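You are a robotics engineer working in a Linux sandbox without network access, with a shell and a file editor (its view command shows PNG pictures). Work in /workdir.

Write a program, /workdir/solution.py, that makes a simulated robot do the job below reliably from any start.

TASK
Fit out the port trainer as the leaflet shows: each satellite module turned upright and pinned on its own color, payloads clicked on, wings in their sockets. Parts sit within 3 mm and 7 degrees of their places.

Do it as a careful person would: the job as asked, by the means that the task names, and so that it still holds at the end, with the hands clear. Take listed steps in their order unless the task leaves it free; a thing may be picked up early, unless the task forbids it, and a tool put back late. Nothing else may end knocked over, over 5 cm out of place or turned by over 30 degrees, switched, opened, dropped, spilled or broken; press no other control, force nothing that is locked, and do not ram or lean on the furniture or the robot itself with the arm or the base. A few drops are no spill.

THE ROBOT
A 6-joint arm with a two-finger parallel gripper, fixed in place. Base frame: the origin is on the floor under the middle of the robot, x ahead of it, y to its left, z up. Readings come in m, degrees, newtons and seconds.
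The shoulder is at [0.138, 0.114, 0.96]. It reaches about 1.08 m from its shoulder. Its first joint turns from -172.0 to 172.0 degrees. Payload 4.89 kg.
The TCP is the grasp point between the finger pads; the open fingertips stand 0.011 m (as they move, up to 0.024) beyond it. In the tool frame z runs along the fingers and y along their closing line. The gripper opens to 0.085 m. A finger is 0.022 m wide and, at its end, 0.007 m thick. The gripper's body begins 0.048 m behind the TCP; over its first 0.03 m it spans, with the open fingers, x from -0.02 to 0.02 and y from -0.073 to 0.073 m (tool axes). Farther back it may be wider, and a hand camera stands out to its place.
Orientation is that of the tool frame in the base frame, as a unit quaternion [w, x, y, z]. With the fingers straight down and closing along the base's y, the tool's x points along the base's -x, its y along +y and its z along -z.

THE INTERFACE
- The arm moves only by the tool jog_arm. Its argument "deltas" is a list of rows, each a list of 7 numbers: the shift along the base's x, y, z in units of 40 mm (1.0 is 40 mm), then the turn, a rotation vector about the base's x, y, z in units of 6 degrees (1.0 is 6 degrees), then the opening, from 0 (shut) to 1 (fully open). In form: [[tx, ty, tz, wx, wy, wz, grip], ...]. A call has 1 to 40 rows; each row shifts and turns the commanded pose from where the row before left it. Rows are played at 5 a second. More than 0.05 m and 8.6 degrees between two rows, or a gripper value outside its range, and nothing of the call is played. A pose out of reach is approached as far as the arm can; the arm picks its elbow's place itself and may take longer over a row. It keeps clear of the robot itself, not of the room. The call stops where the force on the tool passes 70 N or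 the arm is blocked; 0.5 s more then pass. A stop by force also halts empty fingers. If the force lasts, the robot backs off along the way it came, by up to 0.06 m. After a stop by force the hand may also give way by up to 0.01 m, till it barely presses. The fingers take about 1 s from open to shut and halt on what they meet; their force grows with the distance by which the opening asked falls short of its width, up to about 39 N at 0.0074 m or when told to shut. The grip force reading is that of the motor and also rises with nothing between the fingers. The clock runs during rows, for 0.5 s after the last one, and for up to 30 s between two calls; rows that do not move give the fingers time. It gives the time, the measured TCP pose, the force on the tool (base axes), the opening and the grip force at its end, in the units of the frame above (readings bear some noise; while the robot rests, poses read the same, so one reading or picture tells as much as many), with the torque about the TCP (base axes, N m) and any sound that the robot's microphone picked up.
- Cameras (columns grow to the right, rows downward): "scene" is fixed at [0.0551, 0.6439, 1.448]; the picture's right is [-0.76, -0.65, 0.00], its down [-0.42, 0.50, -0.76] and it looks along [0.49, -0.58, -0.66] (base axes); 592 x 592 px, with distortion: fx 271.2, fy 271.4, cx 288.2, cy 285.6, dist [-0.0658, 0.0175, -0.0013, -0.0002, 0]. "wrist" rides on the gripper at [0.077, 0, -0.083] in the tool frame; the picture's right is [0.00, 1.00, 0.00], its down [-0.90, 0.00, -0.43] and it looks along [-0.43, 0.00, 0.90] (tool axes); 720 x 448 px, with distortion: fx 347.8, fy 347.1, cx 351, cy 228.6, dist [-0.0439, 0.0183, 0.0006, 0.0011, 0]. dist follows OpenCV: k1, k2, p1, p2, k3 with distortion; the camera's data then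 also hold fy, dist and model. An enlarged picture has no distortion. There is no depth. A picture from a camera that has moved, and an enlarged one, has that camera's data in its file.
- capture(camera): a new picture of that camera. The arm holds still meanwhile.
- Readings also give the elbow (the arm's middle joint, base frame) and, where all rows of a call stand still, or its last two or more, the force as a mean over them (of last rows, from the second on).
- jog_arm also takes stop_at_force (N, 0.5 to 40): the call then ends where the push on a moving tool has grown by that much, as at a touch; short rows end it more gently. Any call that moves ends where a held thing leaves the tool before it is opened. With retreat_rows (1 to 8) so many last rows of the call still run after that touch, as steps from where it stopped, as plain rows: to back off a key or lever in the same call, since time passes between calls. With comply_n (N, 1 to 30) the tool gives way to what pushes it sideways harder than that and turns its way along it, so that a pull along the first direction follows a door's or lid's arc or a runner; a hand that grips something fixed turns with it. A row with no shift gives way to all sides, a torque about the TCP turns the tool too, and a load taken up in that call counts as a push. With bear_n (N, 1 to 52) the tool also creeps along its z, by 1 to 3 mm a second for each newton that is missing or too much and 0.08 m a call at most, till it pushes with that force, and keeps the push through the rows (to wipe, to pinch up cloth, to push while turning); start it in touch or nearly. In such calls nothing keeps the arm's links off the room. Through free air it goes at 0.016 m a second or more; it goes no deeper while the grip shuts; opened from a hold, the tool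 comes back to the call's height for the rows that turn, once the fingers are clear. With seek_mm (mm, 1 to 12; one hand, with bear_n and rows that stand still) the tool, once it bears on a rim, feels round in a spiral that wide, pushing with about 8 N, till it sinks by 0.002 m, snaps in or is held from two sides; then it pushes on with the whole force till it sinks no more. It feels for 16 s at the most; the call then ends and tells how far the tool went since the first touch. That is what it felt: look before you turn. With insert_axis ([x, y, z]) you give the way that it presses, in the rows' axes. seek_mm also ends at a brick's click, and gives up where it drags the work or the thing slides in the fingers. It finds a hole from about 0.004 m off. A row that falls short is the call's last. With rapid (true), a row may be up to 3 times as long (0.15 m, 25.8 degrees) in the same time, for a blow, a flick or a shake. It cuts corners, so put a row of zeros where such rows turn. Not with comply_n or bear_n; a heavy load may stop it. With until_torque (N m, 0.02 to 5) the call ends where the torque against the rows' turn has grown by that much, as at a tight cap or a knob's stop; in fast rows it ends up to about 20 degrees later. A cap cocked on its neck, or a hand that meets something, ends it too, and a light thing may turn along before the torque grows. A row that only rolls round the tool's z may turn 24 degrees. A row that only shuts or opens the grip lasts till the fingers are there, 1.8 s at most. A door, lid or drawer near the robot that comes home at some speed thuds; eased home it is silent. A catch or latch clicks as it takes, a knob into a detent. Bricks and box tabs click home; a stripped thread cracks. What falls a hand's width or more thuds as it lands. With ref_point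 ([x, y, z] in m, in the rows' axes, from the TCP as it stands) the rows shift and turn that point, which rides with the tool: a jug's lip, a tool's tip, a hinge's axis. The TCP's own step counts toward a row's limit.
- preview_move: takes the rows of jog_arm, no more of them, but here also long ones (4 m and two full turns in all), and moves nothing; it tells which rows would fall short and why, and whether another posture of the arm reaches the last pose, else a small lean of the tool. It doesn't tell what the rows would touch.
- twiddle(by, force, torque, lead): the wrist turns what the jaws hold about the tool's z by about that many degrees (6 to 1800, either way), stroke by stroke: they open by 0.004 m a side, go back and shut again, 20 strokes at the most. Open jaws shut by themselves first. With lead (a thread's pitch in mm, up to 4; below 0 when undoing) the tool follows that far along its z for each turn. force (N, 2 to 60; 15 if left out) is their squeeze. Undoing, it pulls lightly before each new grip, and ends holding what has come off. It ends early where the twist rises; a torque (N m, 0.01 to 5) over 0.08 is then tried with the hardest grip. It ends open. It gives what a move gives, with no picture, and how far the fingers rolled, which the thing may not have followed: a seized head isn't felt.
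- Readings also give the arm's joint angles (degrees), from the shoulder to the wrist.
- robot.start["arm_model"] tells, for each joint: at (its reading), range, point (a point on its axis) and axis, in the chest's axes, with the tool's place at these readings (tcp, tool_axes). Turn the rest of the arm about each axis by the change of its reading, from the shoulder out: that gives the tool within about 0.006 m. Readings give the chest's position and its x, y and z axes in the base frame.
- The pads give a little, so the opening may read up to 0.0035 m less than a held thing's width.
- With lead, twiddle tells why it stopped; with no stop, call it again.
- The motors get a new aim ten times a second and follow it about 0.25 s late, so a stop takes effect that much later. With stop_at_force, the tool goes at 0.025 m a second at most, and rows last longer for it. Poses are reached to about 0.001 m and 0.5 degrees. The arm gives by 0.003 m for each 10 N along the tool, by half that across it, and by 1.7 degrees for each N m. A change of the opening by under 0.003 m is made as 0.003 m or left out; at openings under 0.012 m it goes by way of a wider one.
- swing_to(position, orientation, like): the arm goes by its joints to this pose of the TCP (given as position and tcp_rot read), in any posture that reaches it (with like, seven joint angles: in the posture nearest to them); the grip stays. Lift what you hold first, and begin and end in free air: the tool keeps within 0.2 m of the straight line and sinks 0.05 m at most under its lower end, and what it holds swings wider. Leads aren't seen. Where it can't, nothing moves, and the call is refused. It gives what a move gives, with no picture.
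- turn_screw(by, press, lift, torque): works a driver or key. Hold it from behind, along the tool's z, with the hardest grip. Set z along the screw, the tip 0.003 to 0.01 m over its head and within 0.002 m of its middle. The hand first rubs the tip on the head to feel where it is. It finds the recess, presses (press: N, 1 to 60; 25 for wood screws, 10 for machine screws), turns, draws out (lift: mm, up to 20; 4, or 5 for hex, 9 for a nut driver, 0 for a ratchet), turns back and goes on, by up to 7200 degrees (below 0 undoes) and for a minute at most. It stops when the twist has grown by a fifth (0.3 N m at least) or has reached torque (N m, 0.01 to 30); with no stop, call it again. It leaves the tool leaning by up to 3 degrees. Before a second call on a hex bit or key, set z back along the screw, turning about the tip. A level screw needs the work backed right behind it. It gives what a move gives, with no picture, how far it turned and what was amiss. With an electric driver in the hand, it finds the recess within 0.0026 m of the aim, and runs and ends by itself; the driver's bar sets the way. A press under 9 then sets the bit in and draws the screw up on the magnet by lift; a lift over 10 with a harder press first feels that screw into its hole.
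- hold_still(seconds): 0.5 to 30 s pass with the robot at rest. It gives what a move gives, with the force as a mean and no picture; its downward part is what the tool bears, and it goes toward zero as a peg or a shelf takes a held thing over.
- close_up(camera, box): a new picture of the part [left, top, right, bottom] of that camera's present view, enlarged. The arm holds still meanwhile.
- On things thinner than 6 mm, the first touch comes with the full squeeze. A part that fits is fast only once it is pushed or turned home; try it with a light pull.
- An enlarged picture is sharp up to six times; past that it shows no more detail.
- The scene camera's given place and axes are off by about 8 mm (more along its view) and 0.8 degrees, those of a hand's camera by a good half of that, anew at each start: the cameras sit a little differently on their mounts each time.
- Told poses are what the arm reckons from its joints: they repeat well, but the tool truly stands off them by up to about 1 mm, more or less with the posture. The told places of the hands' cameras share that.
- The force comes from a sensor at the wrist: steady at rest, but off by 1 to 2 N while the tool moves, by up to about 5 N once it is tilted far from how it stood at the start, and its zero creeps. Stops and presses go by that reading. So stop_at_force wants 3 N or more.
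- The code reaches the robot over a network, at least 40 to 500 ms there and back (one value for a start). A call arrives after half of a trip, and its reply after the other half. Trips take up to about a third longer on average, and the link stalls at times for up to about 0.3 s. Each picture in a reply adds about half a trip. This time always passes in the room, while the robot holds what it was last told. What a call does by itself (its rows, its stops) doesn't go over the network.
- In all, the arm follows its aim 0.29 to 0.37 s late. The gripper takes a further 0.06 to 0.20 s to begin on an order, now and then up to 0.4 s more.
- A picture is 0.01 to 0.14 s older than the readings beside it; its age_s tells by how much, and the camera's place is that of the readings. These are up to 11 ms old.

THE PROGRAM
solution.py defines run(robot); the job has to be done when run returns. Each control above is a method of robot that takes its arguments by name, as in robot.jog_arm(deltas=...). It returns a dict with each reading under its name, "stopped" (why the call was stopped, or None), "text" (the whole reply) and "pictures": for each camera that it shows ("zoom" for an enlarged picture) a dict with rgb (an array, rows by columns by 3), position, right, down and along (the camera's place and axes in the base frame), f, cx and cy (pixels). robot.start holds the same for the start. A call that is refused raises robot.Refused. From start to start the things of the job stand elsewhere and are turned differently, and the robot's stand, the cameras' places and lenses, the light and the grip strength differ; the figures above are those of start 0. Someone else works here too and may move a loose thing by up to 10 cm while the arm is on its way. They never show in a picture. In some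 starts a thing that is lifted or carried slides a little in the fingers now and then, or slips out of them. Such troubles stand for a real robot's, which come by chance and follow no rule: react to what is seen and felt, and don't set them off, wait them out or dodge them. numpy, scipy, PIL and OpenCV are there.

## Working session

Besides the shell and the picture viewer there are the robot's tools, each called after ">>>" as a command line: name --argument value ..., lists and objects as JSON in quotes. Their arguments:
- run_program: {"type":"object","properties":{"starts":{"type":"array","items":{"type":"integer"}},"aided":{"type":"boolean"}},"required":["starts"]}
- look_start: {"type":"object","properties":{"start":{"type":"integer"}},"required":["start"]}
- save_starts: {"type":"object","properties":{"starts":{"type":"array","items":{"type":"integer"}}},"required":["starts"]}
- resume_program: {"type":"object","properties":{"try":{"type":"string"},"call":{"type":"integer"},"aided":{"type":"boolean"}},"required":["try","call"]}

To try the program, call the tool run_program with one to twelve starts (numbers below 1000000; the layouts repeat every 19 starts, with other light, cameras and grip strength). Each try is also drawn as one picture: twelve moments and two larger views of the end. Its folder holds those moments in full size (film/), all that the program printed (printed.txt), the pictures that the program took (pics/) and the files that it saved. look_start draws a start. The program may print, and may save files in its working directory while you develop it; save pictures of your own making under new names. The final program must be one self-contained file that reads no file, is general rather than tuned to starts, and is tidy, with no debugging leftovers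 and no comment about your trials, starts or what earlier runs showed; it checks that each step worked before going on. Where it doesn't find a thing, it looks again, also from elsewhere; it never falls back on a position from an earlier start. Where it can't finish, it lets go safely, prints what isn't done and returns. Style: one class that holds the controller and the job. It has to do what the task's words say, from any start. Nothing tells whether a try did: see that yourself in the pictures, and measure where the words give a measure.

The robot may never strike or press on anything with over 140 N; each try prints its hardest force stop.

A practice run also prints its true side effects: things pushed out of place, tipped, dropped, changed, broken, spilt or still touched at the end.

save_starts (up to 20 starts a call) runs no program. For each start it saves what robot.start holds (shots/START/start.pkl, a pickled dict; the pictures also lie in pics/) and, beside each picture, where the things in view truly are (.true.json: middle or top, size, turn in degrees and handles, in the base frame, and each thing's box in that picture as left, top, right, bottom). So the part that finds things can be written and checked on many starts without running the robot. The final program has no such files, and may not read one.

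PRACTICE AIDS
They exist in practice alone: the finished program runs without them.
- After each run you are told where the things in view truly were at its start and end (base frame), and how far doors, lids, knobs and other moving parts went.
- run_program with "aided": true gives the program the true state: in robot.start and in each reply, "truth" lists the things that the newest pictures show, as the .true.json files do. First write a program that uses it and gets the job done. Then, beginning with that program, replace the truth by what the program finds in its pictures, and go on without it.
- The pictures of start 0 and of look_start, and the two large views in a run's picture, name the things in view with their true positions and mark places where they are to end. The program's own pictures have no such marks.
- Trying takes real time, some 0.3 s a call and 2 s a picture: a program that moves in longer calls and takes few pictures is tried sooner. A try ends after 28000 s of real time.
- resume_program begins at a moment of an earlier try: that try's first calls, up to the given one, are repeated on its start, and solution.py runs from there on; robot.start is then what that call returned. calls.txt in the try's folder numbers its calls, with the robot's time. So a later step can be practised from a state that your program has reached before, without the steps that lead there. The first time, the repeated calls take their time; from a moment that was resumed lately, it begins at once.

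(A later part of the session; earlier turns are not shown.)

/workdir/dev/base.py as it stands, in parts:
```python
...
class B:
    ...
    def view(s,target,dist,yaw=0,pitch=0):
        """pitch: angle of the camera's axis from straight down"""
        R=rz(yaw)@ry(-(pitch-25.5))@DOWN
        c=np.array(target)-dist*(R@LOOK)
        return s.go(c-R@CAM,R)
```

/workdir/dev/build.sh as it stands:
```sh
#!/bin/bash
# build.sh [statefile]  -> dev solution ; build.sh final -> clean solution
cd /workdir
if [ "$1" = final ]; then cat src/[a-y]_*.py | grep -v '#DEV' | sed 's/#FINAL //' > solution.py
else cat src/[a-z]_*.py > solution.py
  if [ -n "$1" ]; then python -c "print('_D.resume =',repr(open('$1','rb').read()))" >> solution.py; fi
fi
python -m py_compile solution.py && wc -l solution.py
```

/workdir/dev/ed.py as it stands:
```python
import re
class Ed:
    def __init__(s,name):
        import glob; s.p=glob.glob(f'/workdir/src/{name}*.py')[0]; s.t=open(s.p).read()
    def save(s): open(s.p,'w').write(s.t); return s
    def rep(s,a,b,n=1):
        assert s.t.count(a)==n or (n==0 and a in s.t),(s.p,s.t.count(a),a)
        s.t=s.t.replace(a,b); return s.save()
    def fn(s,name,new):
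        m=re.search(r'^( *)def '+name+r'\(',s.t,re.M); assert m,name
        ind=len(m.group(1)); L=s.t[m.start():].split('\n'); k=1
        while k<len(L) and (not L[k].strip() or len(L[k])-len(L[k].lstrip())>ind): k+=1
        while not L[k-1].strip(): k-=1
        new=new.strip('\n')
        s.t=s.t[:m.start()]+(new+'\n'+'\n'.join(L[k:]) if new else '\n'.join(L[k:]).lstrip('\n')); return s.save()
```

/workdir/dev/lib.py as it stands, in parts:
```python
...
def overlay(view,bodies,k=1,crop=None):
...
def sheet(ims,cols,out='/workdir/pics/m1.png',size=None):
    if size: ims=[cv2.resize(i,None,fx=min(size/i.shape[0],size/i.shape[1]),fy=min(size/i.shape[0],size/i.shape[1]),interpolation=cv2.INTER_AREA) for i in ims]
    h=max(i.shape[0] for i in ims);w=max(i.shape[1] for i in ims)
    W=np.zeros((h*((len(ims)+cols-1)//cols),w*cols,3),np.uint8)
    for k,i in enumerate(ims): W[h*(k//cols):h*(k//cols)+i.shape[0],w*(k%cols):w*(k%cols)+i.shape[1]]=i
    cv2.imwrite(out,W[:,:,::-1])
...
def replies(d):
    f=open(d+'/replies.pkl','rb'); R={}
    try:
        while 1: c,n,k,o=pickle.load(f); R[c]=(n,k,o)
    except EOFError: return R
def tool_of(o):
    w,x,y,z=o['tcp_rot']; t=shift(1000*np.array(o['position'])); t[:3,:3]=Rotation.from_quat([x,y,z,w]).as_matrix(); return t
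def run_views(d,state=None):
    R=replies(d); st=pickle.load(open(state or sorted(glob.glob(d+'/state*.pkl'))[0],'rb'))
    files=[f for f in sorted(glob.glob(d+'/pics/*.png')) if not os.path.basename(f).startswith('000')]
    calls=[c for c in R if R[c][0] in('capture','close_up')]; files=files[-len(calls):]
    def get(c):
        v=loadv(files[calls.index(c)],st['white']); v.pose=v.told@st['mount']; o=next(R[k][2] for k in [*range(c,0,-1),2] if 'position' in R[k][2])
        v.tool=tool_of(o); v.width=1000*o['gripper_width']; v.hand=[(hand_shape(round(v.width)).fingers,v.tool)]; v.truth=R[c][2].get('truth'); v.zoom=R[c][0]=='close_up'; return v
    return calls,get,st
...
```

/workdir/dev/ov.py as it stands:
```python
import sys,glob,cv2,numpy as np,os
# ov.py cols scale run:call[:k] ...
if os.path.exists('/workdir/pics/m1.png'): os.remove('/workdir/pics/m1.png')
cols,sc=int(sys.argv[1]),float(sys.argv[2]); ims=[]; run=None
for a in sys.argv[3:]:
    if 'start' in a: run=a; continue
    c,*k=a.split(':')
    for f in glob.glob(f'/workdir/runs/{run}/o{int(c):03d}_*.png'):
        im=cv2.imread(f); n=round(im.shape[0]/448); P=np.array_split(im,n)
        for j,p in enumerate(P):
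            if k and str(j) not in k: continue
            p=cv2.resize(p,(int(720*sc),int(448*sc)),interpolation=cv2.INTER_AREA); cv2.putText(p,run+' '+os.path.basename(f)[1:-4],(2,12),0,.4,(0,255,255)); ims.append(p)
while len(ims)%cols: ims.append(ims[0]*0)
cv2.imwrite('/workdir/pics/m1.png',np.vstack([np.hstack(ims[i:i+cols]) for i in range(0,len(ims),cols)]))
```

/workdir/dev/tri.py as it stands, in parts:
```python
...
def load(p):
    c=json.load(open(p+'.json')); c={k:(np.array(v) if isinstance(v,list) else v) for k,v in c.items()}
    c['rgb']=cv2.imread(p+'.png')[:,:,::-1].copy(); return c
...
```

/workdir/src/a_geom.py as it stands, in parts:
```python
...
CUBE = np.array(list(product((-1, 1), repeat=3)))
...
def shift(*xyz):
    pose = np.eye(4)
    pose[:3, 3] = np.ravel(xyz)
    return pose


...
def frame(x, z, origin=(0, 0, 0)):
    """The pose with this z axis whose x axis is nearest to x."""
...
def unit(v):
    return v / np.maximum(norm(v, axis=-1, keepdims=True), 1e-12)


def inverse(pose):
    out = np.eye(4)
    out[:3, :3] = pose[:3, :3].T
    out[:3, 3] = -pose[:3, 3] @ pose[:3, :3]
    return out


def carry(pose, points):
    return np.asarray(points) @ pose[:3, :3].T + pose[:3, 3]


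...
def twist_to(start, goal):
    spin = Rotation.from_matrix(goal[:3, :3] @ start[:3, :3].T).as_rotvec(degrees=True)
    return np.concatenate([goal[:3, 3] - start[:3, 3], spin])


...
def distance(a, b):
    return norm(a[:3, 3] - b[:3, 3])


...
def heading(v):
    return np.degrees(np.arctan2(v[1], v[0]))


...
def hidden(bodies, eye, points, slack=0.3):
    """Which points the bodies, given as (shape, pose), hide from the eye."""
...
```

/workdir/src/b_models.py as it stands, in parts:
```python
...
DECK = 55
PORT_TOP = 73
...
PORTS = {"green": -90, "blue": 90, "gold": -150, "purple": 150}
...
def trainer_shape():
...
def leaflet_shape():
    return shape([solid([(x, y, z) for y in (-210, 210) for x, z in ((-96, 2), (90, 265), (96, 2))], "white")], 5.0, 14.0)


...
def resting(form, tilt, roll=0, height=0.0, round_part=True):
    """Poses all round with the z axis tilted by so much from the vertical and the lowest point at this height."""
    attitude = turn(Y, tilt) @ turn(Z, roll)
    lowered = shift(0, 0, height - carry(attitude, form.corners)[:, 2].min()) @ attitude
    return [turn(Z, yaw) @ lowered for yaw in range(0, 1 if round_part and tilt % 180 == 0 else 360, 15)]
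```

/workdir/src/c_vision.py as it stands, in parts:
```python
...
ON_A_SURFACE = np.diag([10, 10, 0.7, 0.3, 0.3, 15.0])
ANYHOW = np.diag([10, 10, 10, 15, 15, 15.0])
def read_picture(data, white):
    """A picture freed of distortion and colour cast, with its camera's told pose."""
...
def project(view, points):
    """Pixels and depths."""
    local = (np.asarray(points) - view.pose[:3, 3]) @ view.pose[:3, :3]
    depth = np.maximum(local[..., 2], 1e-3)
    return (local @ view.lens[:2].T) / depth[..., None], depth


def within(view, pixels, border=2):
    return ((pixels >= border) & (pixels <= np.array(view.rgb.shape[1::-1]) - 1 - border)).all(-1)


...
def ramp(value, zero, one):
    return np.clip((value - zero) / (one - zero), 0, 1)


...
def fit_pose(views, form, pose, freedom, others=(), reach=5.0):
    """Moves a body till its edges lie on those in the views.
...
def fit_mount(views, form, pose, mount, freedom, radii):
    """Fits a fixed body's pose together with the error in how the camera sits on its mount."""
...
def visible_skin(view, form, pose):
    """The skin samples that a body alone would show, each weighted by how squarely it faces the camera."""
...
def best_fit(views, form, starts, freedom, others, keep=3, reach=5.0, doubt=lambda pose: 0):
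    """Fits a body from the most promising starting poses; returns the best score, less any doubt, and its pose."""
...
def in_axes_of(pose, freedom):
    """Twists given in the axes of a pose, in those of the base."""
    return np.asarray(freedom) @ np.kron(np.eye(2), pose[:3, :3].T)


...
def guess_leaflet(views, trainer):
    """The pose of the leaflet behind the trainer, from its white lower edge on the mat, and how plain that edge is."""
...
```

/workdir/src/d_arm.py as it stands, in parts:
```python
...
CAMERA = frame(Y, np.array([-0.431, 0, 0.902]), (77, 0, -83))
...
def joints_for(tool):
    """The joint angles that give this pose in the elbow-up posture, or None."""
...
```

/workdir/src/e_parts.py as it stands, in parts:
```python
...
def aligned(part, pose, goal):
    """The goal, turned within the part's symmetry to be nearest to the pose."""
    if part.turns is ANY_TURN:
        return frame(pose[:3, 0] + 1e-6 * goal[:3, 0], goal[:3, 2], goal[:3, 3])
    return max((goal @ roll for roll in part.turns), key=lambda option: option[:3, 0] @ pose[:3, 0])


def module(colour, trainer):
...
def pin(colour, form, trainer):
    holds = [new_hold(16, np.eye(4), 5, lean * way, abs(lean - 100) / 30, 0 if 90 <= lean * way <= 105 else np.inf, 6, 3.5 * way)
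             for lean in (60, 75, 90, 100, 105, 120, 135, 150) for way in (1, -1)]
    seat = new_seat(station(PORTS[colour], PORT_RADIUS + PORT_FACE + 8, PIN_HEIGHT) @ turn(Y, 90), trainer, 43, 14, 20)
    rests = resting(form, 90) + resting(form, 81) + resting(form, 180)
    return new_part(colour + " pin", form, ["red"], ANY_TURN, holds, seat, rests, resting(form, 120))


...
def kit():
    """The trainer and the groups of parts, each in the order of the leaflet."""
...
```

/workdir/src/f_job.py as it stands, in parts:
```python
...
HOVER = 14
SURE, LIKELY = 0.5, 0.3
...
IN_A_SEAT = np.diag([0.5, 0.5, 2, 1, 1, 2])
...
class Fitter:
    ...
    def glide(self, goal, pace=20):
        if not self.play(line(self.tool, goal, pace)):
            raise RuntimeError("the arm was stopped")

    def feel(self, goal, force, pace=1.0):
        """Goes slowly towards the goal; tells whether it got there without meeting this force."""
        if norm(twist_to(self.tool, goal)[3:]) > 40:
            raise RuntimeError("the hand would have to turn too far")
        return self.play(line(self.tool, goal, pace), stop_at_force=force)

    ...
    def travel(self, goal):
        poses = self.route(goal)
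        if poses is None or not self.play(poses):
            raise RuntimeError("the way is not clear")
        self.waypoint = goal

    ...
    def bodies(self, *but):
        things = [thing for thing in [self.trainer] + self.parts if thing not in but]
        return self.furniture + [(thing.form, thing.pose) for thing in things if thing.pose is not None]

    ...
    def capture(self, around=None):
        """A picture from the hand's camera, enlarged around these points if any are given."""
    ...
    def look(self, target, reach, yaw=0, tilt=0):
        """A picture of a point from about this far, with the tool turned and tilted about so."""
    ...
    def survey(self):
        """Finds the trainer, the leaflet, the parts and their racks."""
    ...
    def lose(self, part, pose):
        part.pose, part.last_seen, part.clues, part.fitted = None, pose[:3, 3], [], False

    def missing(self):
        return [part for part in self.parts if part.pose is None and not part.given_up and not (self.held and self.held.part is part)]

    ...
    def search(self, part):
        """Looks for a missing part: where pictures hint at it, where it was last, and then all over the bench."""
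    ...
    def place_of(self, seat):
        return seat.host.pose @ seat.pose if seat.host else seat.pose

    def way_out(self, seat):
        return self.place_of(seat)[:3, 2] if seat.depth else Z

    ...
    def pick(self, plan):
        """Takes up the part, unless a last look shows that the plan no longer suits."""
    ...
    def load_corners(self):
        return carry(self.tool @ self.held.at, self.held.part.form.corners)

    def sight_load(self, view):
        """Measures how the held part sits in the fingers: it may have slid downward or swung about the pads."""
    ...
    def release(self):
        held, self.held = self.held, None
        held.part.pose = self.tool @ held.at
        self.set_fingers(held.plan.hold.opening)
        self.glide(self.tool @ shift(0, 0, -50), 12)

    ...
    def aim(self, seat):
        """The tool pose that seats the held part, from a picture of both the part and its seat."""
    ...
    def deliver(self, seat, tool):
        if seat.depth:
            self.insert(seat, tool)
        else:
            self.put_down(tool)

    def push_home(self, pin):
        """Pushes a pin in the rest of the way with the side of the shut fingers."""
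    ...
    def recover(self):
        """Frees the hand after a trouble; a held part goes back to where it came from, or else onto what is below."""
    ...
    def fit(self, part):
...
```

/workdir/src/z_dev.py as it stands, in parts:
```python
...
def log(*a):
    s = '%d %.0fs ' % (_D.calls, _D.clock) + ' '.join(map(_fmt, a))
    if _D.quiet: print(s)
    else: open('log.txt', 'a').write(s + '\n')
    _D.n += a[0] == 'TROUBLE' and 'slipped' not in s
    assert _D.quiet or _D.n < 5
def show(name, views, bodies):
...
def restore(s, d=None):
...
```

```bash
cd /workdir; export OMP_NUM_THREADS=1 OPENBLAS_NUM_THREADS=1
cat > /tmp/t2.py <<'EOF'
exec(open('/workdir/dev/lib.py').read())
form=trainer_shape()
for d in sys.argv[1:]:
    calls,get,st=run_views('runs/'+d); A=[get(c) for c in calls[:26]]
    for mode in (0,1):
        pose,mount=st['trainer'],st['mount']
        if mode:
            for v in A: v.told=v.tool@CAMERA
        pose,mount=fit_mount(A[:9],form,pose,mount,ANYHOW[[0,1,2,5]],(7,5,3,3,1.8,1.8,1.8))
        for v in A: v.pose=v.told@mount
        print(d,mode,pose[:3,3],'%.2f'%heading(pose[:3,0]),twist_to(np.eye(4),mount))
        print('     per view',' '.join('%.1f'%distance(fit_pose([v],form,pose,in_axes_of(v.pose,np.diag([3,3,.1,.01,.01,.01])),reach=3)[0],pose) for v in A[:9]+[v for v in A if v.zoom]))
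EOF
python /tmp/t2.py 009_start1 009_start2 > /tmp/a.txt & python /tmp/t2.py  009_start3 009_start0; wait; cat /tmp/a.txt
```

```text
009_start3 0 [694.52 201.28 739.92] 0.01 [-4.24  0.95 -4.02 -0.48 -0.05  0.68]
     per view 0.2 0.2 0.2 0.1 0.2 0.3 0.4 0.2 0.8 0.0 0.2 0.2 0.3 0.1
009_start3 1 [694.82 200.03 739.93] -0.03 [-3.9   0.89 -3.65 -0.44 -0.09  0.65]
     per view 0.3 0.2 0.2 0.3 0.2 0.5 0.4 0.1 1.0 0.0 0.4 0.1 0.2 0.2
009_start0 0 [745.52 100.75 740.35] 0.01 [-0.71  1.53  0.07 -0.01 -0.07 -0.04]
     per view 0.2 0.2 0.1 0.2 0.2 0.2 0.2 0.2 0.7 3.5 0.4 0.3 0.3 0.3 0.4 0.3 0.4 0.3 0.5 0.0
009_start0 1 [745.12  99.89 740.05] 0.04 [-0.35  1.57  0.36  0.07 -0.15 -0.14]
     per view 0.0 0.2 0.1 0.2 0.1 0.4 0.1 0.2 0.4 3.8 0.1 0.2 0.2 0.3 0.4 0.5 0.4 0.3 0.7 0.0
009_start1 0 [743.88 200.81 739.74] 0.10 [-2.33  3.07 -5.67 -0.47  0.09  0.06]
     per view 0.3 0.2 0.4 0.2 0.3 0.4 0.2 0.2 0.5
009_start1 1 [744.92 201.24 740.32] 0.09 [-2.01  3.57 -5.78 -0.35  0.01  0.08]
     per view 0.4 0.3 0.5 0.3 0.3 1.1 0.8 0.3 0.5
009_start2 0 [744.04  50.67 739.72] -0.02 [-1.79 -2.86 -1.39 -0.36 -0.57 -0.02]
     per view 0.3 0.2 0.2 0.2 0.2 0.0 0.1 0.2 0.7 0.0 0.4 0.3 0.5 0.6 0.1 0.3
009_start2 1 [745.04  49.77 739.92] 0.02 [-1.45 -2.76 -1.   -0.3  -0.64 -0.07]
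     per view 0.2 0.2 0.1 0.2 0.2 0.9 0.4 0.2 0.5 0.0 0.3 0.2 0.3 0.1 0.3 0.5
```

```bash
cd /workdir; export OMP_NUM_THREADS=1 OPENBLAS_NUM_THREADS=1; cat > /tmp/t.py <<'EOF'
exec(open('/workdir/dev/lib.py').read())
for d in ('runs/009_start1','runs/009_start2'):
  calls,get,st=run_views(d); R=replies(d)
  for c in calls[:9]+calls[-22:-19]:
    v=get(c); k=np.array(R[c-1][1].get('deltas')); print(c,int(v.zoom),int(np.argmax(norm(k[::-1,:6],axis=1)>1e-6)),twist_to(v.tool,v.told@inverse(CAMERA)))
EOF
python /tmp/t.py
```

```text
3 0 2 [-1.06 -0.26 -0.15 -0.03  0.04 -0.03]
5 0 2 [-0.88 -0.2  -0.22 -0.16  0.14 -0.06]
7 0 2 [-0.96 -0.24 -0.17  0.01  0.05 -0.11]
9 0 2 [-1.15 -0.19 -0.32 -0.03 -0.04 -0.06]
11 0 2 [-1.11 -0.45 -0.38 -0.13 -0.07  0.06]
13 0 2 [-0.81 -0.46 -0.14 -0.08  0.03  0.03]
15 0 2 [-0.8  -0.38 -0.41 -0.02  0.28 -0.05]
17 0 2 [-0.95 -0.4  -0.56 -0.05  0.12 -0.1 ]
19 0 2 [-1.05 -0.22 -0.21 -0.1   0.08 -0.02]
85 0 2 [-1.36 -0.21 -0.39 -0.03  0.07 -0.1 ]
87 0 2 [-0.84 -0.42 -0.23 -0.06  0.09 -0.03]
90 0 0 [-1.12 -0.35 -0.22 -0.08  0.01  0.03]
3 0 2 [-0.82  1.05 -0.51 -0.06  0.08 -0.04]
5 0 2 [-0.62  1.19 -0.52 -0.08  0.2   0.03]
7 0 2 [-0.72  0.83 -0.34 -0.03  0.02 -0.05]
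9 0 2 [-0.78  1.02 -0.5  -0.08  0.15  0.02]
11 0 2 [-0.58  1.41 -0.42 -0.1   0.12 -0.04]
13 0 2 [-0.49  1.31  0.04 -0.11  0.15 -0.05]
15 0 2 [-0.7   1.35 -0.6  -0.09  0.12  0.09]
17 0 2 [-0.54  1.38 -0.59 -0.08  0.14 -0.07]
19 0 2 [-0.87  1.01 -0.49 -0.05  0.12  0.03]
279 0 0 [-0.71  1.05 -0.61  0.03  0.07  0.  ]
281 0 2 [-0.84  1.41 -0.28 -0.03  0.1  -0.08]
283 0 2 [-0.89  1.54 -0.73 -0.11  0.2   0.05]
```

```bash
cd /workdir; export OMP_NUM_THREADS=1 OPENBLAS_NUM_THREADS=1; cat > /tmp/t.py <<'EOF'
exec(open('/workdir/dev/lib.py').read())
E=[]
for i in range(39):
    s=pickle.load(open(f'shots/{i}/start.pkl','rb')); C=inverse(tool_of(s))@read_picture(s['pictures']['wrist'],np.ones(3)).told; E.append(twist_to(CAMERA,C))
print(np.min(E,0),np.max(E,0))
EOF
python /tmp/t.py; python dev/ov.py 3 0.6 011_start0 110 117 126 133 142 149 172 87 26
```

```text
[-2.2  -0.97 -0.25 -0.12 -0.08 -0.17] [1.9  1.55 3.6  0.14 0.19 0.13]
```

View /workdir/pics/m1.png

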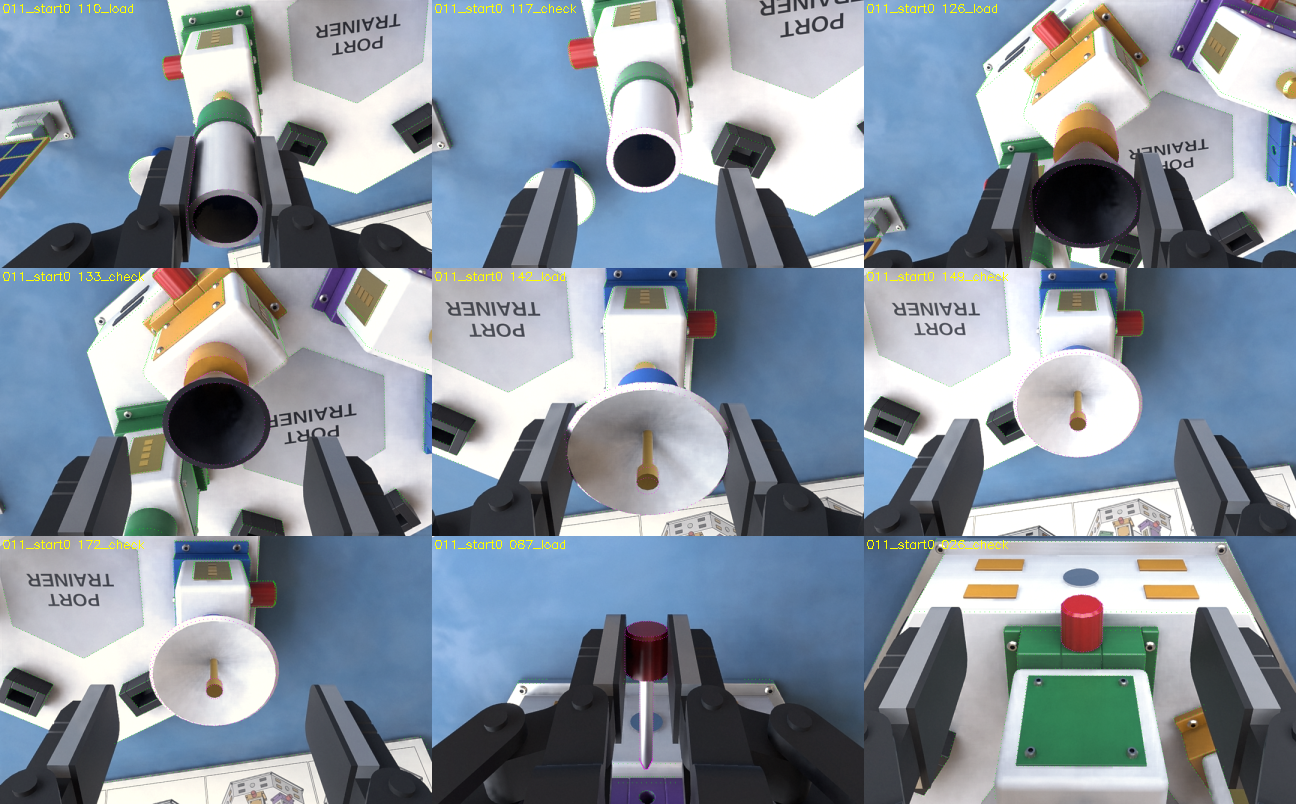

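```bash
cd /workdir; cat > /tmp/e2.py <<'EOF'
import sys; sys.path.insert(0,'/workdir/dev')
from ed import Ed
e=Ed('c_')
e.rep('''    centre, width, pale, full = {''','''    if paint == "navy":
        deep = ramp(hue, 204, 214) * ramp(saturation, 0.50, 0.62)
        glossy = ramp((hue - 212) * saturation, 2.5, 4) * ramp(saturation, 0.14, 0.22)
        return np.maximum(deep, glossy) * ramp(hue, 258, 248) * ramp(value, 15, 35)
    centre, width, pale, full = {''')
e.rep('''"navy": (224, 10, 0.50, 0.62), ''','')
e.fn('share_shown','''
def share_shown(view, form, pose, others):
    """How much of a body the view shows; little of a flat one that is seen on edge."""
    points, facing, _ = visible_skin(view, form, pose)
    shown = within(view, project(view, points)[0]) & ~hidden(others + view.hand, view.pose[:3, 3], points)
    return facing[shown].sum() / max(facing.sum(), (form.skin.paint != "any").sum() / 5.5)
''')
e=Ed('e_')
e.fn('new_seat','''
def new_seat(pose, host=None, depth=0, left_out=0, snaps=False):
    """A place for a part: on a host, or in the base frame. The part goes in by depth along its -z.

    The fingers bring it to within left_out of that place.
    """
    return Record(pose=pose, host=host, depth=depth, left_out=left_out, snaps=snaps)
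''')
e.fn('new_part','''
def new_part(name, form, paints, turns, holds, seat, rests, racked=(), after=None):
    """Turns are the part's symmetries, rests its poses on a level surface, and racked those in its rack."""
    return Record(name=name, form=form, paints=paints, turns=turns, holds=holds, seat=seat, rests=rests, racked=list(racked),
                  after=after, pose=None, last_seen=None, clues=[], snapped=False, fitted=False, given_up=False)
''')
e.rep("trainer, 16, 12)","trainer, 16)").rep("trainer, 43, 14, 20)","trainer, 43, 20)").rep("host, 8, 27), rests)","host, 8, snaps=True), rests, after=host)").rep("trainer, 12, 25)","trainer, 12)")
e.rep("def pin(colour, form, trainer):","def pin(colour, form, trainer, after):").rep("rests, resting(form, 120))","rests, resting(form, 120), after)")
e.rep("""    green, blue, gold, purple = (module(colour, trainer) for colour in PORTS)
""","""    green, blue, gold, _ = modules = [module(colour, trainer) for colour in PORTS]
""").rep("modules=[green, blue, gold, purple]","modules=modules").rep("[pin(colour, pin_form, trainer) for colour in PORTS]","[pin(colour, pin_form, trainer, after) for colour, after in zip(PORTS, modules)]")
e=Ed('f_')
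e.rep("IN_A_SEAT = np.diag([0.5, 0.5, 2, 1, 1, 2])","IN_A_SEAT = np.diag([0.5, 0.5, 2, 0.3, 0.3, 2])")
e.rep(", press=4)",")",2)
e.rep('''            if self.held and (self.width''','''            if self.held and "snap" in reply["text"].partition("heard")[2]:
                self.held.part.snapped = True
            if self.held and (self.width''')
e.rep('''        view.pose = view.told @ self.mount
''','''        view.told[:3, 3] = carry(self.tool, CAMERA[:3, 3])
        view.pose = view.told @ self.mount
''')
e.fn('calibrate','''
    def calibrate(self, views):
        """Fixes the places of the trainer and of the camera on the hand."""
        self.trainer.pose, self.mount = fit_mount(views, self.trainer.form, self.trainer.pose, self.mount,
                                                  ANYHOW[[0, 1, 2, 5]], (10, 7, 5, 3, 3, 1.8, 1.8, 1.8))
        self.bench = self.trainer.pose[2, 3]

    def find_leaflet(self, views):
        form, pose = leaflet_shape(), guess_leaflet(views, self.trainer.pose)[1]
        self.furniture = [(form, fit_pose(views, form, pose, ON_A_SURFACE, [(self.trainer.form, self.trainer.pose)], 8)[0])]
''')
e.rep('''        self.calibrate(views)
        views += [self.look(carry(self.trainer.pose, (30, y, 0)), 430) for y in (450, 250, -230, -400)]
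''','''        deck = carry(self.trainer.pose, DECK * Z)
        close = [self.look(deck, 260, 0, 25)]
        self.find_leaflet(views + close)
        close += [self.look(deck, 270, yaw, tilt) for yaw, tilt in ((-80, 15), (0, -15), (80, 15))]
        self.calibrate(views + close)
        self.find_leaflet(views + close)
        views += [self.look(carry(self.trainer.pose, (30, y, 0)), 430) for y in (450, 250, -230, -400)]
        self.calibrate(views + close)
        log('cal', self.trainer.pose, twist_to(np.eye(4), self.mount), 'leaflet', twist_to(self.trainer.pose, self.furniture[0][1]))  #DEV
''')
e.fn('misfit','''
    def misfit(self, part):
        """How far a part's middle is from where it belongs, across its way in and along it, and how far it is turned."""
        seat, middle = aligned(part, part.pose, self.place_of(part.seat)), shift(part.form.middle)
        miss = twist_to(middle, inverse(seat) @ part.pose @ middle)
        return norm(miss[:2]), miss[2], norm(miss[3:])
''')
e.fn('seated','''
    def settle(self, part):
        """Counts a part as fitted if it sits in its seat and, where it should, was heard to snap in."""
        across, proud, turned = self.misfit(part)
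        part.fitted = np.hypot(across, proud) < 2.5 and turned < 5 and (part.snapped or not part.seat.snaps)
        if part.fitted:
            part.pose = self.place_of(part.seat)
        return part.fitted
''')
e.rep("        part.pose = None\n        self.glide(shift(0, 0, 25)","        part.pose, part.snapped = None, False\n        self.glide(shift(0, 0, 25)")
e.fn('insert','''
    def press(self, seat, tool):
        """Feels the held part into its seat, which it would reach at this tool pose; tells whether it went in."""
        out = self.way_out(seat)

        def advance_to(gap, force, pace=1.0):
            self.feel(shift(out * gap) @ tool, force, pace)
            log('  gap', gap, force, (self.tool - tool)[:3, 3] @ out)  #DEV
            return (self.tool - tool)[:3, 3] @ out

        if advance_to(seat.depth + 4, 6, 3) > seat.depth + 6 or advance_to(seat.depth - 6, 8) > seat.depth - 2.5:
            return False
        for force in (12, 20, 28):
            gap = advance_to(seat.left_out or -4 - force / 2, force, 1.5)
            if self.held.part.snapped or not seat.snaps and gap < 1.2 * seat.left_out + 1.8:
                return True
        return not seat.snaps and gap < seat.left_out + 0.3 * seat.depth

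    def insert(self, seat, tool):
        """Brings the held part to a seat, with the hand about at this pose, and presses it in."""
        out = self.way_out(seat)
        if seat.left_out:
            place = shift(-out * seat.left_out) @ tool @ inverse(self.held.plan.hold.tool)
            self.travel(shift(out * (seat.depth + 55 - seat.left_out) + 20 * Z) @ tool)
            self.sight_load(self.capture(self.load_corners()))
            tool = place @ inverse(self.held.at)
        self.travel(shift(out * (seat.depth + HOVER)) @ tool)
        for offset in (0, 0, 1.5, -1.5, 3, -3):
            tool = shift(offset * unit(np.cross(self.tool[:3, 1], out))) @ self.aim(seat)
            if self.press(seat, tool):
                return self.release()
            self.glide(shift(out * (seat.depth + HOVER - (self.tool - tool)[:3, 3] @ out)) @ self.tool, 5)
        raise RuntimeError(f"the {self.held.part.name} does not go in")
''')
e.rep("self.feel(shift(out * -8) @ home, pin.seat.press)","self.feel(shift(out * -8) @ home, 16)")
e.fn('check','''
    def check(self, part, views):
        """Sees whether a part is in its seat; if that is not plain, it counts as missing."""
        seat, others = aligned(part, part.pose, self.place_of(part.seat)), self.bodies(part)
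        score, part.pose = best_fit(views, part.form, [seat, part.pose], in_axes_of(seat, IN_A_SEAT), others, reach=3)
        log('check', part.name, score, self.misfit(part))  #DEV
        show('check', views, [(part.form, part.pose)] + others)  #DEV
        if score < LIKELY or not self.settle(part):
            self.lose(part, part.pose)
''')
e.fn('advance','''
    def advance(self, part):
        """One step on the part's way to its seat."""
        for other in self.missing():
            self.search(other)
        if part.pose is None or self.settle(part):
            return
        across, proud, turned = self.misfit(part)
        if not (part.seat.left_out and across < 3 and turned < 10 and abs(proud) < part.seat.depth):
            plan = self.plan(part)
            log('plan', plan.part.name, plan.cost, 'lean', plan.hold.lean, plan.hold.width, plan.seat.depth, joints_for(plan.pick), joints_for(plan.place))  #DEV
            self.pick(plan)
            if not self.held:
                return
            self.deliver(plan.seat, plan.place)
            if plan.seat is not part.seat:
                return
        if part.seat.left_out:
            self.push_home(part)
        self.check(part, [self.capture(carry(part.pose, part.form.middle + CUBE * (part.form.extent / 2 + 10)))])
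''')
e.rep('''            if part.fitted or part.given_up:''','''            if part.fitted or part.given_up or part.after and not part.after.fitted:''')
e.fn('run','''
    def inspect(self):
        """Looks the fitted parts over from all sides."""
        top = carry(self.trainer.pose, PORT_TOP * Z)
        views = [self.look(top, 330, yaw, tilt) for yaw, tilt in ((-80, 25), (0, -15), (80, 25), (0, 25))]
        for part in self.parts[::-1]:
            if part.fitted:
                self.check(part, views)
            part.given_up = False

    def run(self):
        try:
            if not restore(self):  #DEV
                self.survey()  #DEV
            #FINAL self.survey()
            for _ in range(3):
                for part in self.parts:
                    self.fit(part)
                self.inspect()
                if all(part.fitted for part in self.parts):
                    break
        except self.troubles as trouble:
            print(f"Stopped: {trouble}.")
        self.recover()
        undone = [part.name for part in self.parts if not part.fitted]
        print(f"Not fitted: {', '.join(undone)}." if undone else "All parts are fitted.")
''')
e.rep('''            except self.troubles as trouble:
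                log('TROUBLE', trouble)  #DEV
''','''            except self.troubles:
                log('TROUBLE', _sys.exc_info()[1])  #DEV
''')
e=Ed('z_')
e.rep("import pickle as _pk,","import sys as _sys, pickle as _pk,").rep("'fitted', 'given_up')","'fitted', 'given_up', 'snapped')").rep("limit=450","limit=520")
EOF
python /tmp/e2.py;  dev/build.sh
```

```text
1598 solution.py
```

>>> run_program --starts '[1,2,3,4]' --aided true

```text
start 1: the program ran to its end; ended at 1225 s after 428 calls; force stops 0; side effects: none; picture: runs/012_start1/film.png
truly, at the start (base frame, m): blue satellite module middle [0.614, 0.621, 0.757], turned -42.0 degrees; lock pin middle [0.61, -0.066, 0.761], turned -90.0 degrees; purple satellite module middle [0.857, 0.475, 0.757], turned 96.0 degrees; lock pin middle [0.61, -0.102, 0.761], turned -90.0 degrees; gold satellite module middle [0.591, 0.354, 0.757], turned -115.0 degrees; lock pin middle [0.61, -0.138, 0.761], turned -90.0 degrees; green satellite module middle [0.616, 0.48, 0.757], turned 80.0 degrees; lock pin middle [0.61, -0.174, 0.761], turned -90.0 degrees; solar wing middle [0.8, -0.068, 0.81], turned -90.0 degrees; solar wing middle [0.8, -0.152, 0.81], turned -90.0 degrees; dish antenna middle [0.582, 0.165, 0.762], turned -17.0 degrees; model thruster middle [0.663, 0.026, 0.761], turned 71.0 degrees; model telescope middle [0.92, -0.207, 0.768], turned -142.0 degrees
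truly, at the end (base frame, m): blue satellite module middle [0.745, 0.288, 0.834], turned -180.0 degrees; lock pin middle [0.745, 0.103, 0.805], turned 0.0 degrees; purple satellite module middle [0.669, 0.244, 0.834], turned 60.0 degrees; lock pin middle [0.744, 0.297, 0.805], turned 180.0 degrees; gold satellite module middle [0.669, 0.156, 0.834], turned 120.0 degrees; lock pin middle [0.661, 0.152, 0.805], turned -61.0 degrees; green satellite module middle [0.745, 0.112, 0.834], turned -180.0 degrees; lock pin middle [0.661, 0.248, 0.805], turned -120.0 degrees; solar wing middle [0.818, 0.242, 0.861], turned -60.0 degrees; solar wing middle [0.818, 0.157, 0.861], turned -120.0 degrees; dish antenna middle [0.745, 0.288, 0.885], turned -36.0 degrees; model thruster middle [0.669, 0.156, 0.884], turned 76.0 degrees; model telescope middle [0.745, 0.112, 0.891], turned -125.0 degrees; leaflet middle [0.982, 0.141, 0.873], turned -109.0 degrees
truly, parts that move: second window handle turns from 0 (shut) to 90 (open) degrees: 0 at the start, 0 to 0 on the way, 0 at the end
All parts are fitted.

start 2: the program ran to its end; ended at 764 s after 270 calls; force stops 0; side effects: none; picture: runs/012_start2/film.png
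truly, at the start (base frame, m): blue satellite module middle [0.606, 0.409, 0.757], turned -86.0 degrees; lock pin middle [0.61, -0.216, 0.761], turned -90.0 degrees; purple satellite module middle [0.723, 0.273, 0.757], turned 74.0 degrees; lock pin middle [0.61, -0.252, 0.761], turned -90.0 degrees; gold satellite module middle [0.578, 0.255, 0.757], turned -119.0 degrees; lock pin middle [0.61, -0.288, 0.761], turned -90.0 degrees; green satellite module middle [0.803, 0.378, 0.757], turned 112.0 degrees; lock pin middle [0.61, -0.324, 0.761], turned -90.0 degrees; solar wing middle [0.8, -0.218, 0.81], turned -90.0 degrees; solar wing middle [0.8, -0.302, 0.81], turned -90.0 degrees; dish antenna middle [0.671, -0.464, 0.762], turned 146.0 degrees; model thruster middle [0.893, -0.094, 0.761], turned -38.0 degrees; model telescope middle [0.837, -0.141, 0.768], turned 94.0 degrees
truly, at the end (base frame, m): blue satellite module middle [0.745, 0.138, 0.834], turned 0.0 degrees; lock pin middle [0.744, -0.047, 0.805], turned 0.0 degrees; purple satellite module middle [0.669, 0.094, 0.834], turned 60.0 degrees; lock pin middle [0.745, 0.147, 0.805], turned -180.0 degrees; gold satellite module middle [0.669, 0.006, 0.834], turned 120.0 degrees; lock pin middle [0.661, 0.002, 0.805], turned -60.0 degrees; green satellite module middle [0.745, -0.038, 0.834], turned 0.0 degrees; lock pin middle [0.661, 0.098, 0.805], turned -120.0 degrees; solar wing middle [0.818, 0.092, 0.861], turned -60.0 degrees; solar wing middle [0.819, 0.008, 0.861], turned -120.0 degrees; dish antenna middle [0.745, 0.138, 0.885], turned -165.0 degrees; model thruster middle [0.669, 0.006, 0.884], turned -30.0 degrees; model telescope middle [0.745, -0.038, 0.891], turned 82.0 degrees
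truly, parts that move: second window handle turns from 0 (shut) to 90 (open) degrees: 0 at the start, 0 to 0 on the way, 0 at the end
All parts are fitted.

start 3: the program ran to its end; ended at 727 s after 286 calls; force stops 0; side effects: none; picture: runs/012_start3/film.png
truly, at the start (base frame, m): blue satellite module middle [0.574, 0.589, 0.757], turned -70.0 degrees; lock pin middle [0.56, -0.066, 0.761], turned -90.0 degrees; purple satellite module middle [0.708, 0.469, 0.757], turned 111.0 degrees; lock pin middle [0.56, -0.102, 0.761], turned -90.0 degrees; gold satellite module middle [0.602, 0.426, 0.757], turned -81.0 degrees; lock pin middle [0.56, -0.138, 0.761], turned -90.0 degrees; green satellite module middle [0.723, 0.608, 0.757], turned 71.0 degrees; lock pin middle [0.56, -0.174, 0.761], turned -90.0 degrees; solar wing middle [0.75, -0.068, 0.81], turned -90.0 degrees; solar wing middle [0.75, -0.152, 0.81], turned -90.0 degrees; dish antenna middle [0.563, 0.326, 0.762], turned -98.0 degrees; model thruster middle [0.885, -0.228, 0.761], turned 104.0 degrees; model telescope middle [0.564, 0.009, 0.768], turned 109.0 degrees
truly, at the end (base frame, m): blue satellite module middle [0.695, 0.288, 0.834], turned 0.0 degrees; lock pin middle [0.695, 0.103, 0.805], turned 0.0 degrees; purple satellite module middle [0.619, 0.244, 0.834], turned 60.0 degrees; lock pin middle [0.695, 0.297, 0.805], turned 180.0 degrees; gold satellite module middle [0.619, 0.157, 0.834], turned 120.0 degrees; lock pin middle [0.611, 0.152, 0.805], turned -60.0 degrees; green satellite module middle [0.695, 0.112, 0.834], turned 0.0 degrees; lock pin middle [0.611, 0.248, 0.805], turned -120.0 degrees; solar wing middle [0.769, 0.242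, 0.861], turned -60.0 degrees; solar wing middle [0.769, 0.158, 0.861], turned -120.0 degrees; dish antenna middle [0.695, 0.288, 0.885], turned -79.0 degrees; model thruster middle [0.619, 0.157, 0.884], turned 124.0 degrees; model telescope middle [0.695, 0.112, 0.891], turned 121.0 degrees; leaflet middle [0.938, 0.122, 0.873], turned -101.0 degrees
truly, parts that move: second window handle turns from 0 (shut) to 90 (open) degrees: 0 at the start, 0 to 0 on the way, 0 at the end
All parts are fitted.

start 4: the program ran to its end; ended at 799 s after 301 calls; force stops 0; side effects: none; picture: runs/012_start4/film.png
truly, at the start (base frame, m): blue satellite module middle [0.602, 0.453, 0.757], turned -78.0 degrees; lock pin middle [0.61, -0.166, 0.761], turned -90.0 degrees; purple satellite module middle [0.811, 0.402, 0.757], turned 85.0 degrees; lock pin middle [0.61, -0.202, 0.761], turned -90.0 degrees; gold satellite module middle [0.666, 0.347, 0.757], turned -127.0 degrees; lock pin middle [0.61, -0.238, 0.761], turned -90.0 degrees; green satellite module middle [0.757, 0.525, 0.757], turned 100.0 degrees; lock pin middle [0.61, -0.274, 0.761], turned -90.0 degrees; solar wing middle [0.8, -0.168, 0.81], turned -90.0 degrees; solar wing middle [0.8, -0.252, 0.81], turned -90.0 degrees; dish antenna middle [0.876, -0.045, 0.762], turned -7.0 degrees; model thruster middle [0.619, -0.026, 0.761], turned -35.0 degrees; model telescope middle [0.669, -0.102, 0.768], turned 97.0 degrees
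truly, at the end (base frame, m): blue satellite module middle [0.745, 0.188, 0.834], turned 0.0 degrees; lock pin middle [0.745, 0.003, 0.805], turned 0.0 degrees; purple satellite module middle [0.669, 0.144, 0.834], turned 60.0 degrees; lock pin middle [0.745, 0.197, 0.805], turned -180.0 degrees; gold satellite module middle [0.669, 0.056, 0.834], turned 120.0 degrees; lock pin middle [0.661, 0.051, 0.805], turned -60.0 degrees; green satellite module middle [0.745, 0.012, 0.834], turned 0.0 degrees; lock pin middle [0.661, 0.149, 0.805], turned -120.0 degrees; solar wing middle [0.818, 0.143, 0.861], turned -60.0 degrees; solar wing middle [0.818, 0.058, 0.861], turned -120.0 degrees; dish antenna middle [0.745, 0.188, 0.885], turned 3.0 degrees; model thruster middle [0.669, 0.056, 0.884], turned -57.0 degrees; model telescope middle [0.745, 0.012, 0.891], turned 110.0 degrees
All parts are fitted.
```

```bash
cd /workdir; cp -r src bak/src_ok1; cat > dev/odd.py <<'EOF'
import sys,glob,re
for pat in sys.argv[1:]:
  for d in sorted(glob.glob(f'/workdir/runs/{pat}*/log.txt')):
    L=open(d).read().split('\n'); print('==',d.split('/')[-2],L[-2].split()[:2]); last=None; nl=0
    for i,l in enumerate(L[:-1]):
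        w=l.split(); k=w[2]; num=[float(x) for x in re.findall(r'-?\d+\.\d+',' '.join(w[2:]))]; show=False
        if k=='plan': nl=0; show=num[0]>9
        elif k in('TROUBLE','not','NOTE'): show=True
        elif k=='study': show=True; l=re.sub(r'\.\d( |\])',r'\1',l.replace('[0.','[#')); l=re.sub(r' x-?\d+','',l).replace('#','.')
        elif k=='review': show=num[0]<0.42 or num[1]>4
        elif k=='spot': show=num[0]<0.56
        elif k=='trainer': show=num[0]<0.65
        elif k=='pick': show=num[0]<0.55 or max(map(abs,num[1:4]))>2.5
        elif k=='load' and 'again' not in L[i+1]: nl+=1; show=num[0]<0.45 or max(map(abs,num[1:7]))>4 or nl>2 or nl>1 and 'pin' not in l+L[i-1]
        elif k=='check': show=num[0]<0.5 or (num[1]**2+num[2]**2)**.5>1.6 or num[3]>3
        elif k=='host': show=num[0]<0.5 or max(map(abs,num[1:4]))>1.5
        elif k=='reached': show=max(map(abs,num[:3]))>1.8
        elif k=='pushed': show=max(map(abs,num[:3]))>1.8
        elif k=='reply': show=not('changed by as much' in l or 'snap' in l or 'left the tool' in l)
        if show: print('  ',re.sub(r'-?0\.0\b','0',w[0]+' '+' '.join(l.split()[2:]))[:150].replace('[','').replace(']',''))
EOF
python dev/odd.py 012; grep -h -A1 'heard: snap' runs/012*/log.txt | grep gap | awk '{print $5,$6}' | tr '\n' ';'
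```

```text
== 012_start1 ['427', '1212s']
   28 load again 0.41 0.1 0.7 0.3 0.2 0.2 -0.2
   41 TROUBLE the blue module slipped out of the fingers
   49 study blue module .9 <788 394 755 z(90,-170)> .1 <743 289 838 z(0,98)> .9 <788 394 755 z(89,-170)>
   64 pick blue module 0.44 -2.3 -1.4 -0.4 0.1 -0.1 -0.7 <569.9 532.7 756.4 z(90,119) x-140>
   64 review gold module 0.27 1.43
   64 not clear
   71 study gold module .8 <586 356 755 z(90,155)> .1 <669 157 836 z(0,54)> .8 <586 356 755 z(90,155)>
   74 pick blue module 0.46 -0.1 0.3 -0.2 0 -0.1 0.1 <569.8 532.9 756.3 z(90,119) x-157>
   74 review gold module 0.27 2.50
   74 not clear
   81 study gold module .8 <586 356 756 z(90,155)> .1 <668 157 836 z(0,0)> .8 <586 356 756 z(90,155)>
   84 pick blue module 0.40 0.1 -0.2 0.1 0 -0.1 0.1 <569.9 532.8 756.3 z(90,119) x-163>
   84 review gold module 0.27 1.71
   84 not clear
   91 study blue module .9 <570 534 756 z(90,120)> .0 <744 288 837 z(0,0)> .9 <570 534 756 z(90,120)>
   97 study gold module .8 <586 356 756 z(90,155)> .1 <669 157 837 z(0,-6)> .8 <586 356 756 z(90,155)>
   100 pick blue module 0.42 -1.1 -1.9 0.2 0 -0.1 -0.4 <569.5 532.5 756.2 z(90,119) x-5>
   100 review gold module 0.27 2.25
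   100 not clear
   107 study gold module .9 <587 356 755 z(90,155)> .1 <669 157 836 z(0,-31)> .9 <587 356 755 z(90,155)>
   110 pick blue module 0.49 0.4 -0.1 -0.2 0 0 0.1 <569.9 532.4 756.0 z(90,119) x5>
   110 review gold module 0.27 2.80
   110 not clear
   117 study gold module .8 <587 356 756 z(90,155)> .1 <668 156 836 z(0,45)> .9 <587 356 756 z(90,155)>
   120 pick blue module 0.50 -0.1 0.2 -0.1 0 -0.1 -0.1 <569.8 532.6 756.0 z(90,119) x6>
   120 review gold module 0.27 2.32
   120 not clear
   127 study gold module .8 <587 356 756 z(90,155)> .1 <669 157 836 z(0,-5)> .8 <587 356 756 z(90,155)>
   130 pick blue module 0.33 0.1 0.2 0.3 0 -0.1 0.1 <569.9 532.8 756.2 z(90,119) x6>
   130 review gold module 0.26 1.96
   130 not clear
   137 study blue module .9 <570 534 756 z(90,120)> .0 <744 288 837 z(0,0)> .9 <570 534 756 z(90,120)>
   143 study gold module .8 <587 356 756 z(90,155)> .1 <669 156 836 z(0,28)> .8 <587 356 756 z(90,155)>
   146 pick blue module 0.35 -1.1 -1.8 0.1 0 -0.1 -0.4 <569.5 532.7 756.4 z(90,119) x37>
   146 review gold module 0.26 2.12
   146 not clear
   153 study blue module .9 <570 534 756 z(90,120)> .0 <744 288 837 z(0,0)> .9 <570 534 756 z(90,120)>
   159 study gold module .8 <587 356 756 z(90,155)> .1 <668 156 854 z(0,-157)> .8 <587 356 756 z(90,155)>
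   247 load again 0.72 -0.2 0 0.2 0 -9.0 0.4
   281 load again 0.42 -0.6 1.1 0.7 0 -8.7 -0.3
   349 load again 0.64 -0.3 0.3 6.3 0.2 0.1 0
   355 check right wing 0.43 0.3 -0.8 0.4
   364 check telescope 0.45 0.9 0 0.1
   367 pick blue module 0.50 -0.7 -2.0 -0.1 0 -0.1 -0.5 <570.1 532.4 756.1 z(90,119) x18>
   382 pick blue pin 0.53 0.3 0.4 0 0 0 0 <592.5 -101.0 749.5 z(120,180) x-0>
   427 check telescope 0.45 0.9 0.1 0.1
== 012_start2 ['269', '755s']
   232 check dish 0.62 0.4 1.6 0.1
== 012_start3 ['285', '719s']
   27 TROUBLE the fingers missed the green module
   35 study green module .9 <672 575 757 z(90,-15)> .0 <695 112 838 z(0,0)> .9 <672 575 757 z(90,-15)>
   285 check dish 0.66 0.8 1.4 0.1
== 012_start4 ['300', '791s']
   3 trainer 0.58 751.6 105.6 740
   28 load again 0.87 0.3 -0.6 6.1 -0.6 -1.4 0
   39 TROUBLE the fingers missed the green module
   47 study green module .7 <540 194 757 z(90,89)> .0 <744 10 837 z(0,47)> .7 <540 194 757 z(90,89)>
   72 load again 0.57 1.9 -0.6 5.3 -0.4 -1.8 0.1
   99 TROUBLE the purple module slipped out of the fingers
   107 study purple module .9 <690 365 756 z(90,51)> .1 <668 143 838 z(0,81)> .9 <690 365 756 z(90,51)>
   197 pick purple pin 0.52 0.4 0.6 -0.4 0 0 -0.6 <592.1 -274.3 749.6 z(120,179) x-1>
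   263 check dish 0.64 0.2 2.2 0.5
   300 check telescope 0.38 0.5 0.5 0.1
12 0.41;12 -0.12;12 -0.08;12 -0.12;12 0.09;12 1.58;12 0.36;12 -0.10;12 0.18;12 0.19;12 -0.02;12 1.28;
```

```bash
cd /workdir; python dev/ov.py 3 0.7 012_start1 28 64 281 355 364:1 012_start4 197 263 300:01
```

```text
(no output)
```

View /workdir/pics/m1.png

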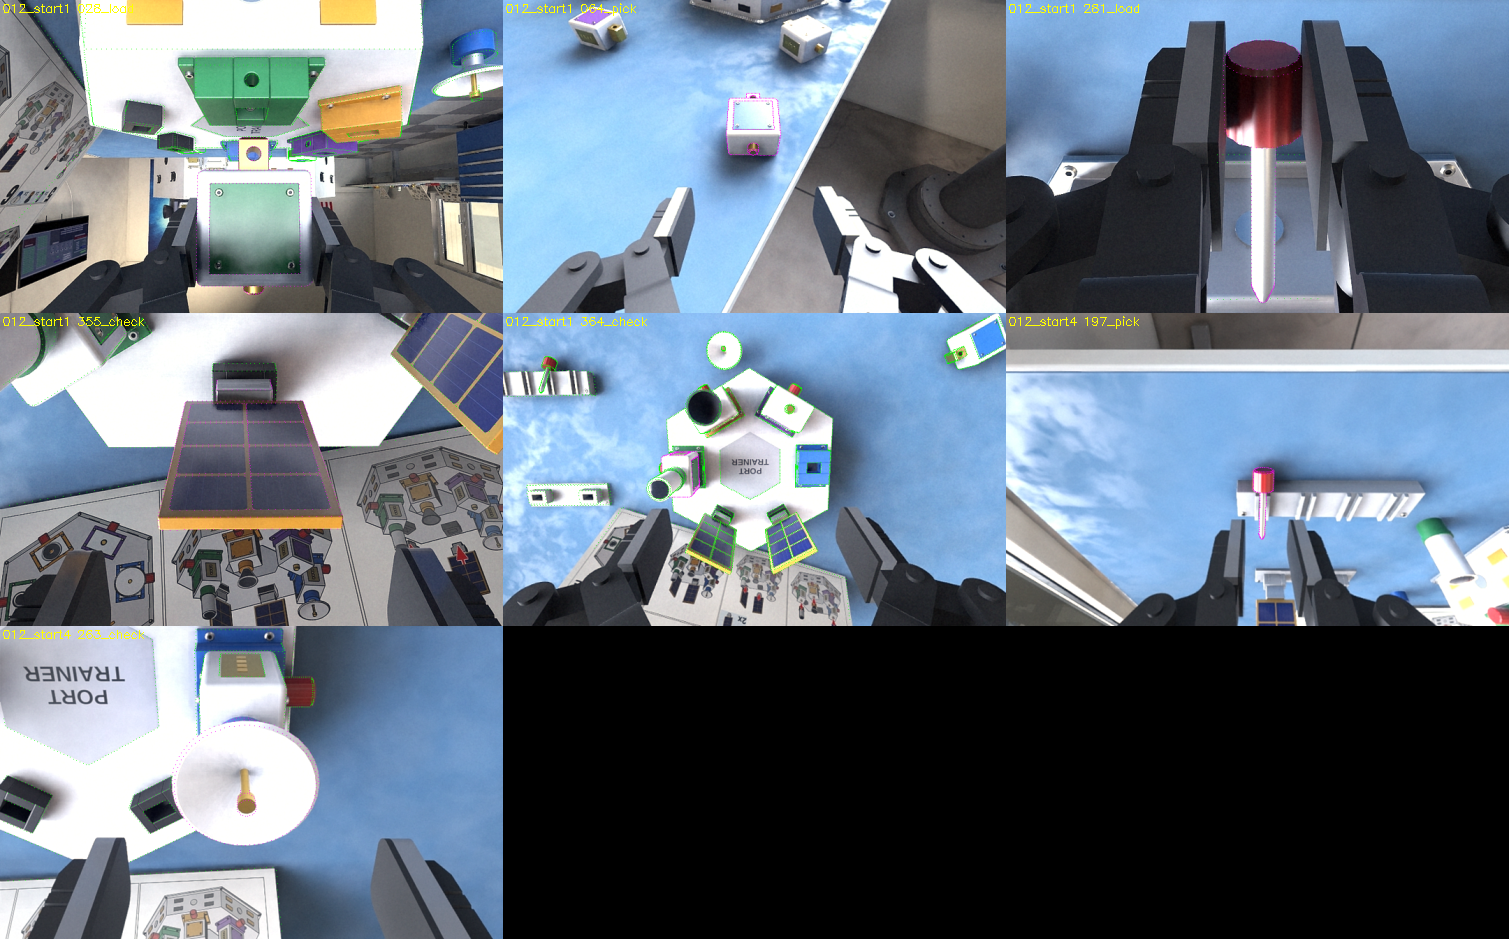

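```bash
cd /workdir; export OMP_NUM_THREADS=1 OPENBLAS_NUM_THREADS=1
sed -i "s/v.tool=tool_of(o); v.width/v.tool=tool_of(o); v.told[:3,3]=carry(v.tool,CAMERA[:3,3]); v.pose=v.told@st['mount']; v.width/" dev/lib.py
cat > /tmp/t.py <<'EOF'
exec(open('/workdir/dev/lib.py').read())
ims=[]; K=kit(); form=K.payloads[2].form
for s in (1,2,3,4):
    d=f'runs/012_start{s}'; calls,get,st=run_views(d); L=[l.split() for l in open(d+'/log.txt')]
    for k in ('load','check'):
        c=next(int(w[0]) for w in L if w[2:4]==[k,'dish']); v=get(c)
        if k=='check': pose=st['trainer']@K.modules[1].seat.pose@shift(0,0,25)
        else: pose=v.tool@inverse(next(h for h in K.payloads[2].holds if h.lean==0).tool); pose=fit_pose([v],form,pose,np.diag([1,1,1,.5,.5,.5]))[0]
        ims.append(overlay(v,[(form,pose)],1.99,20))
sheet(ims,4,size=380)
EOF
python /tmp/t.py
```

```text
(no output)
```

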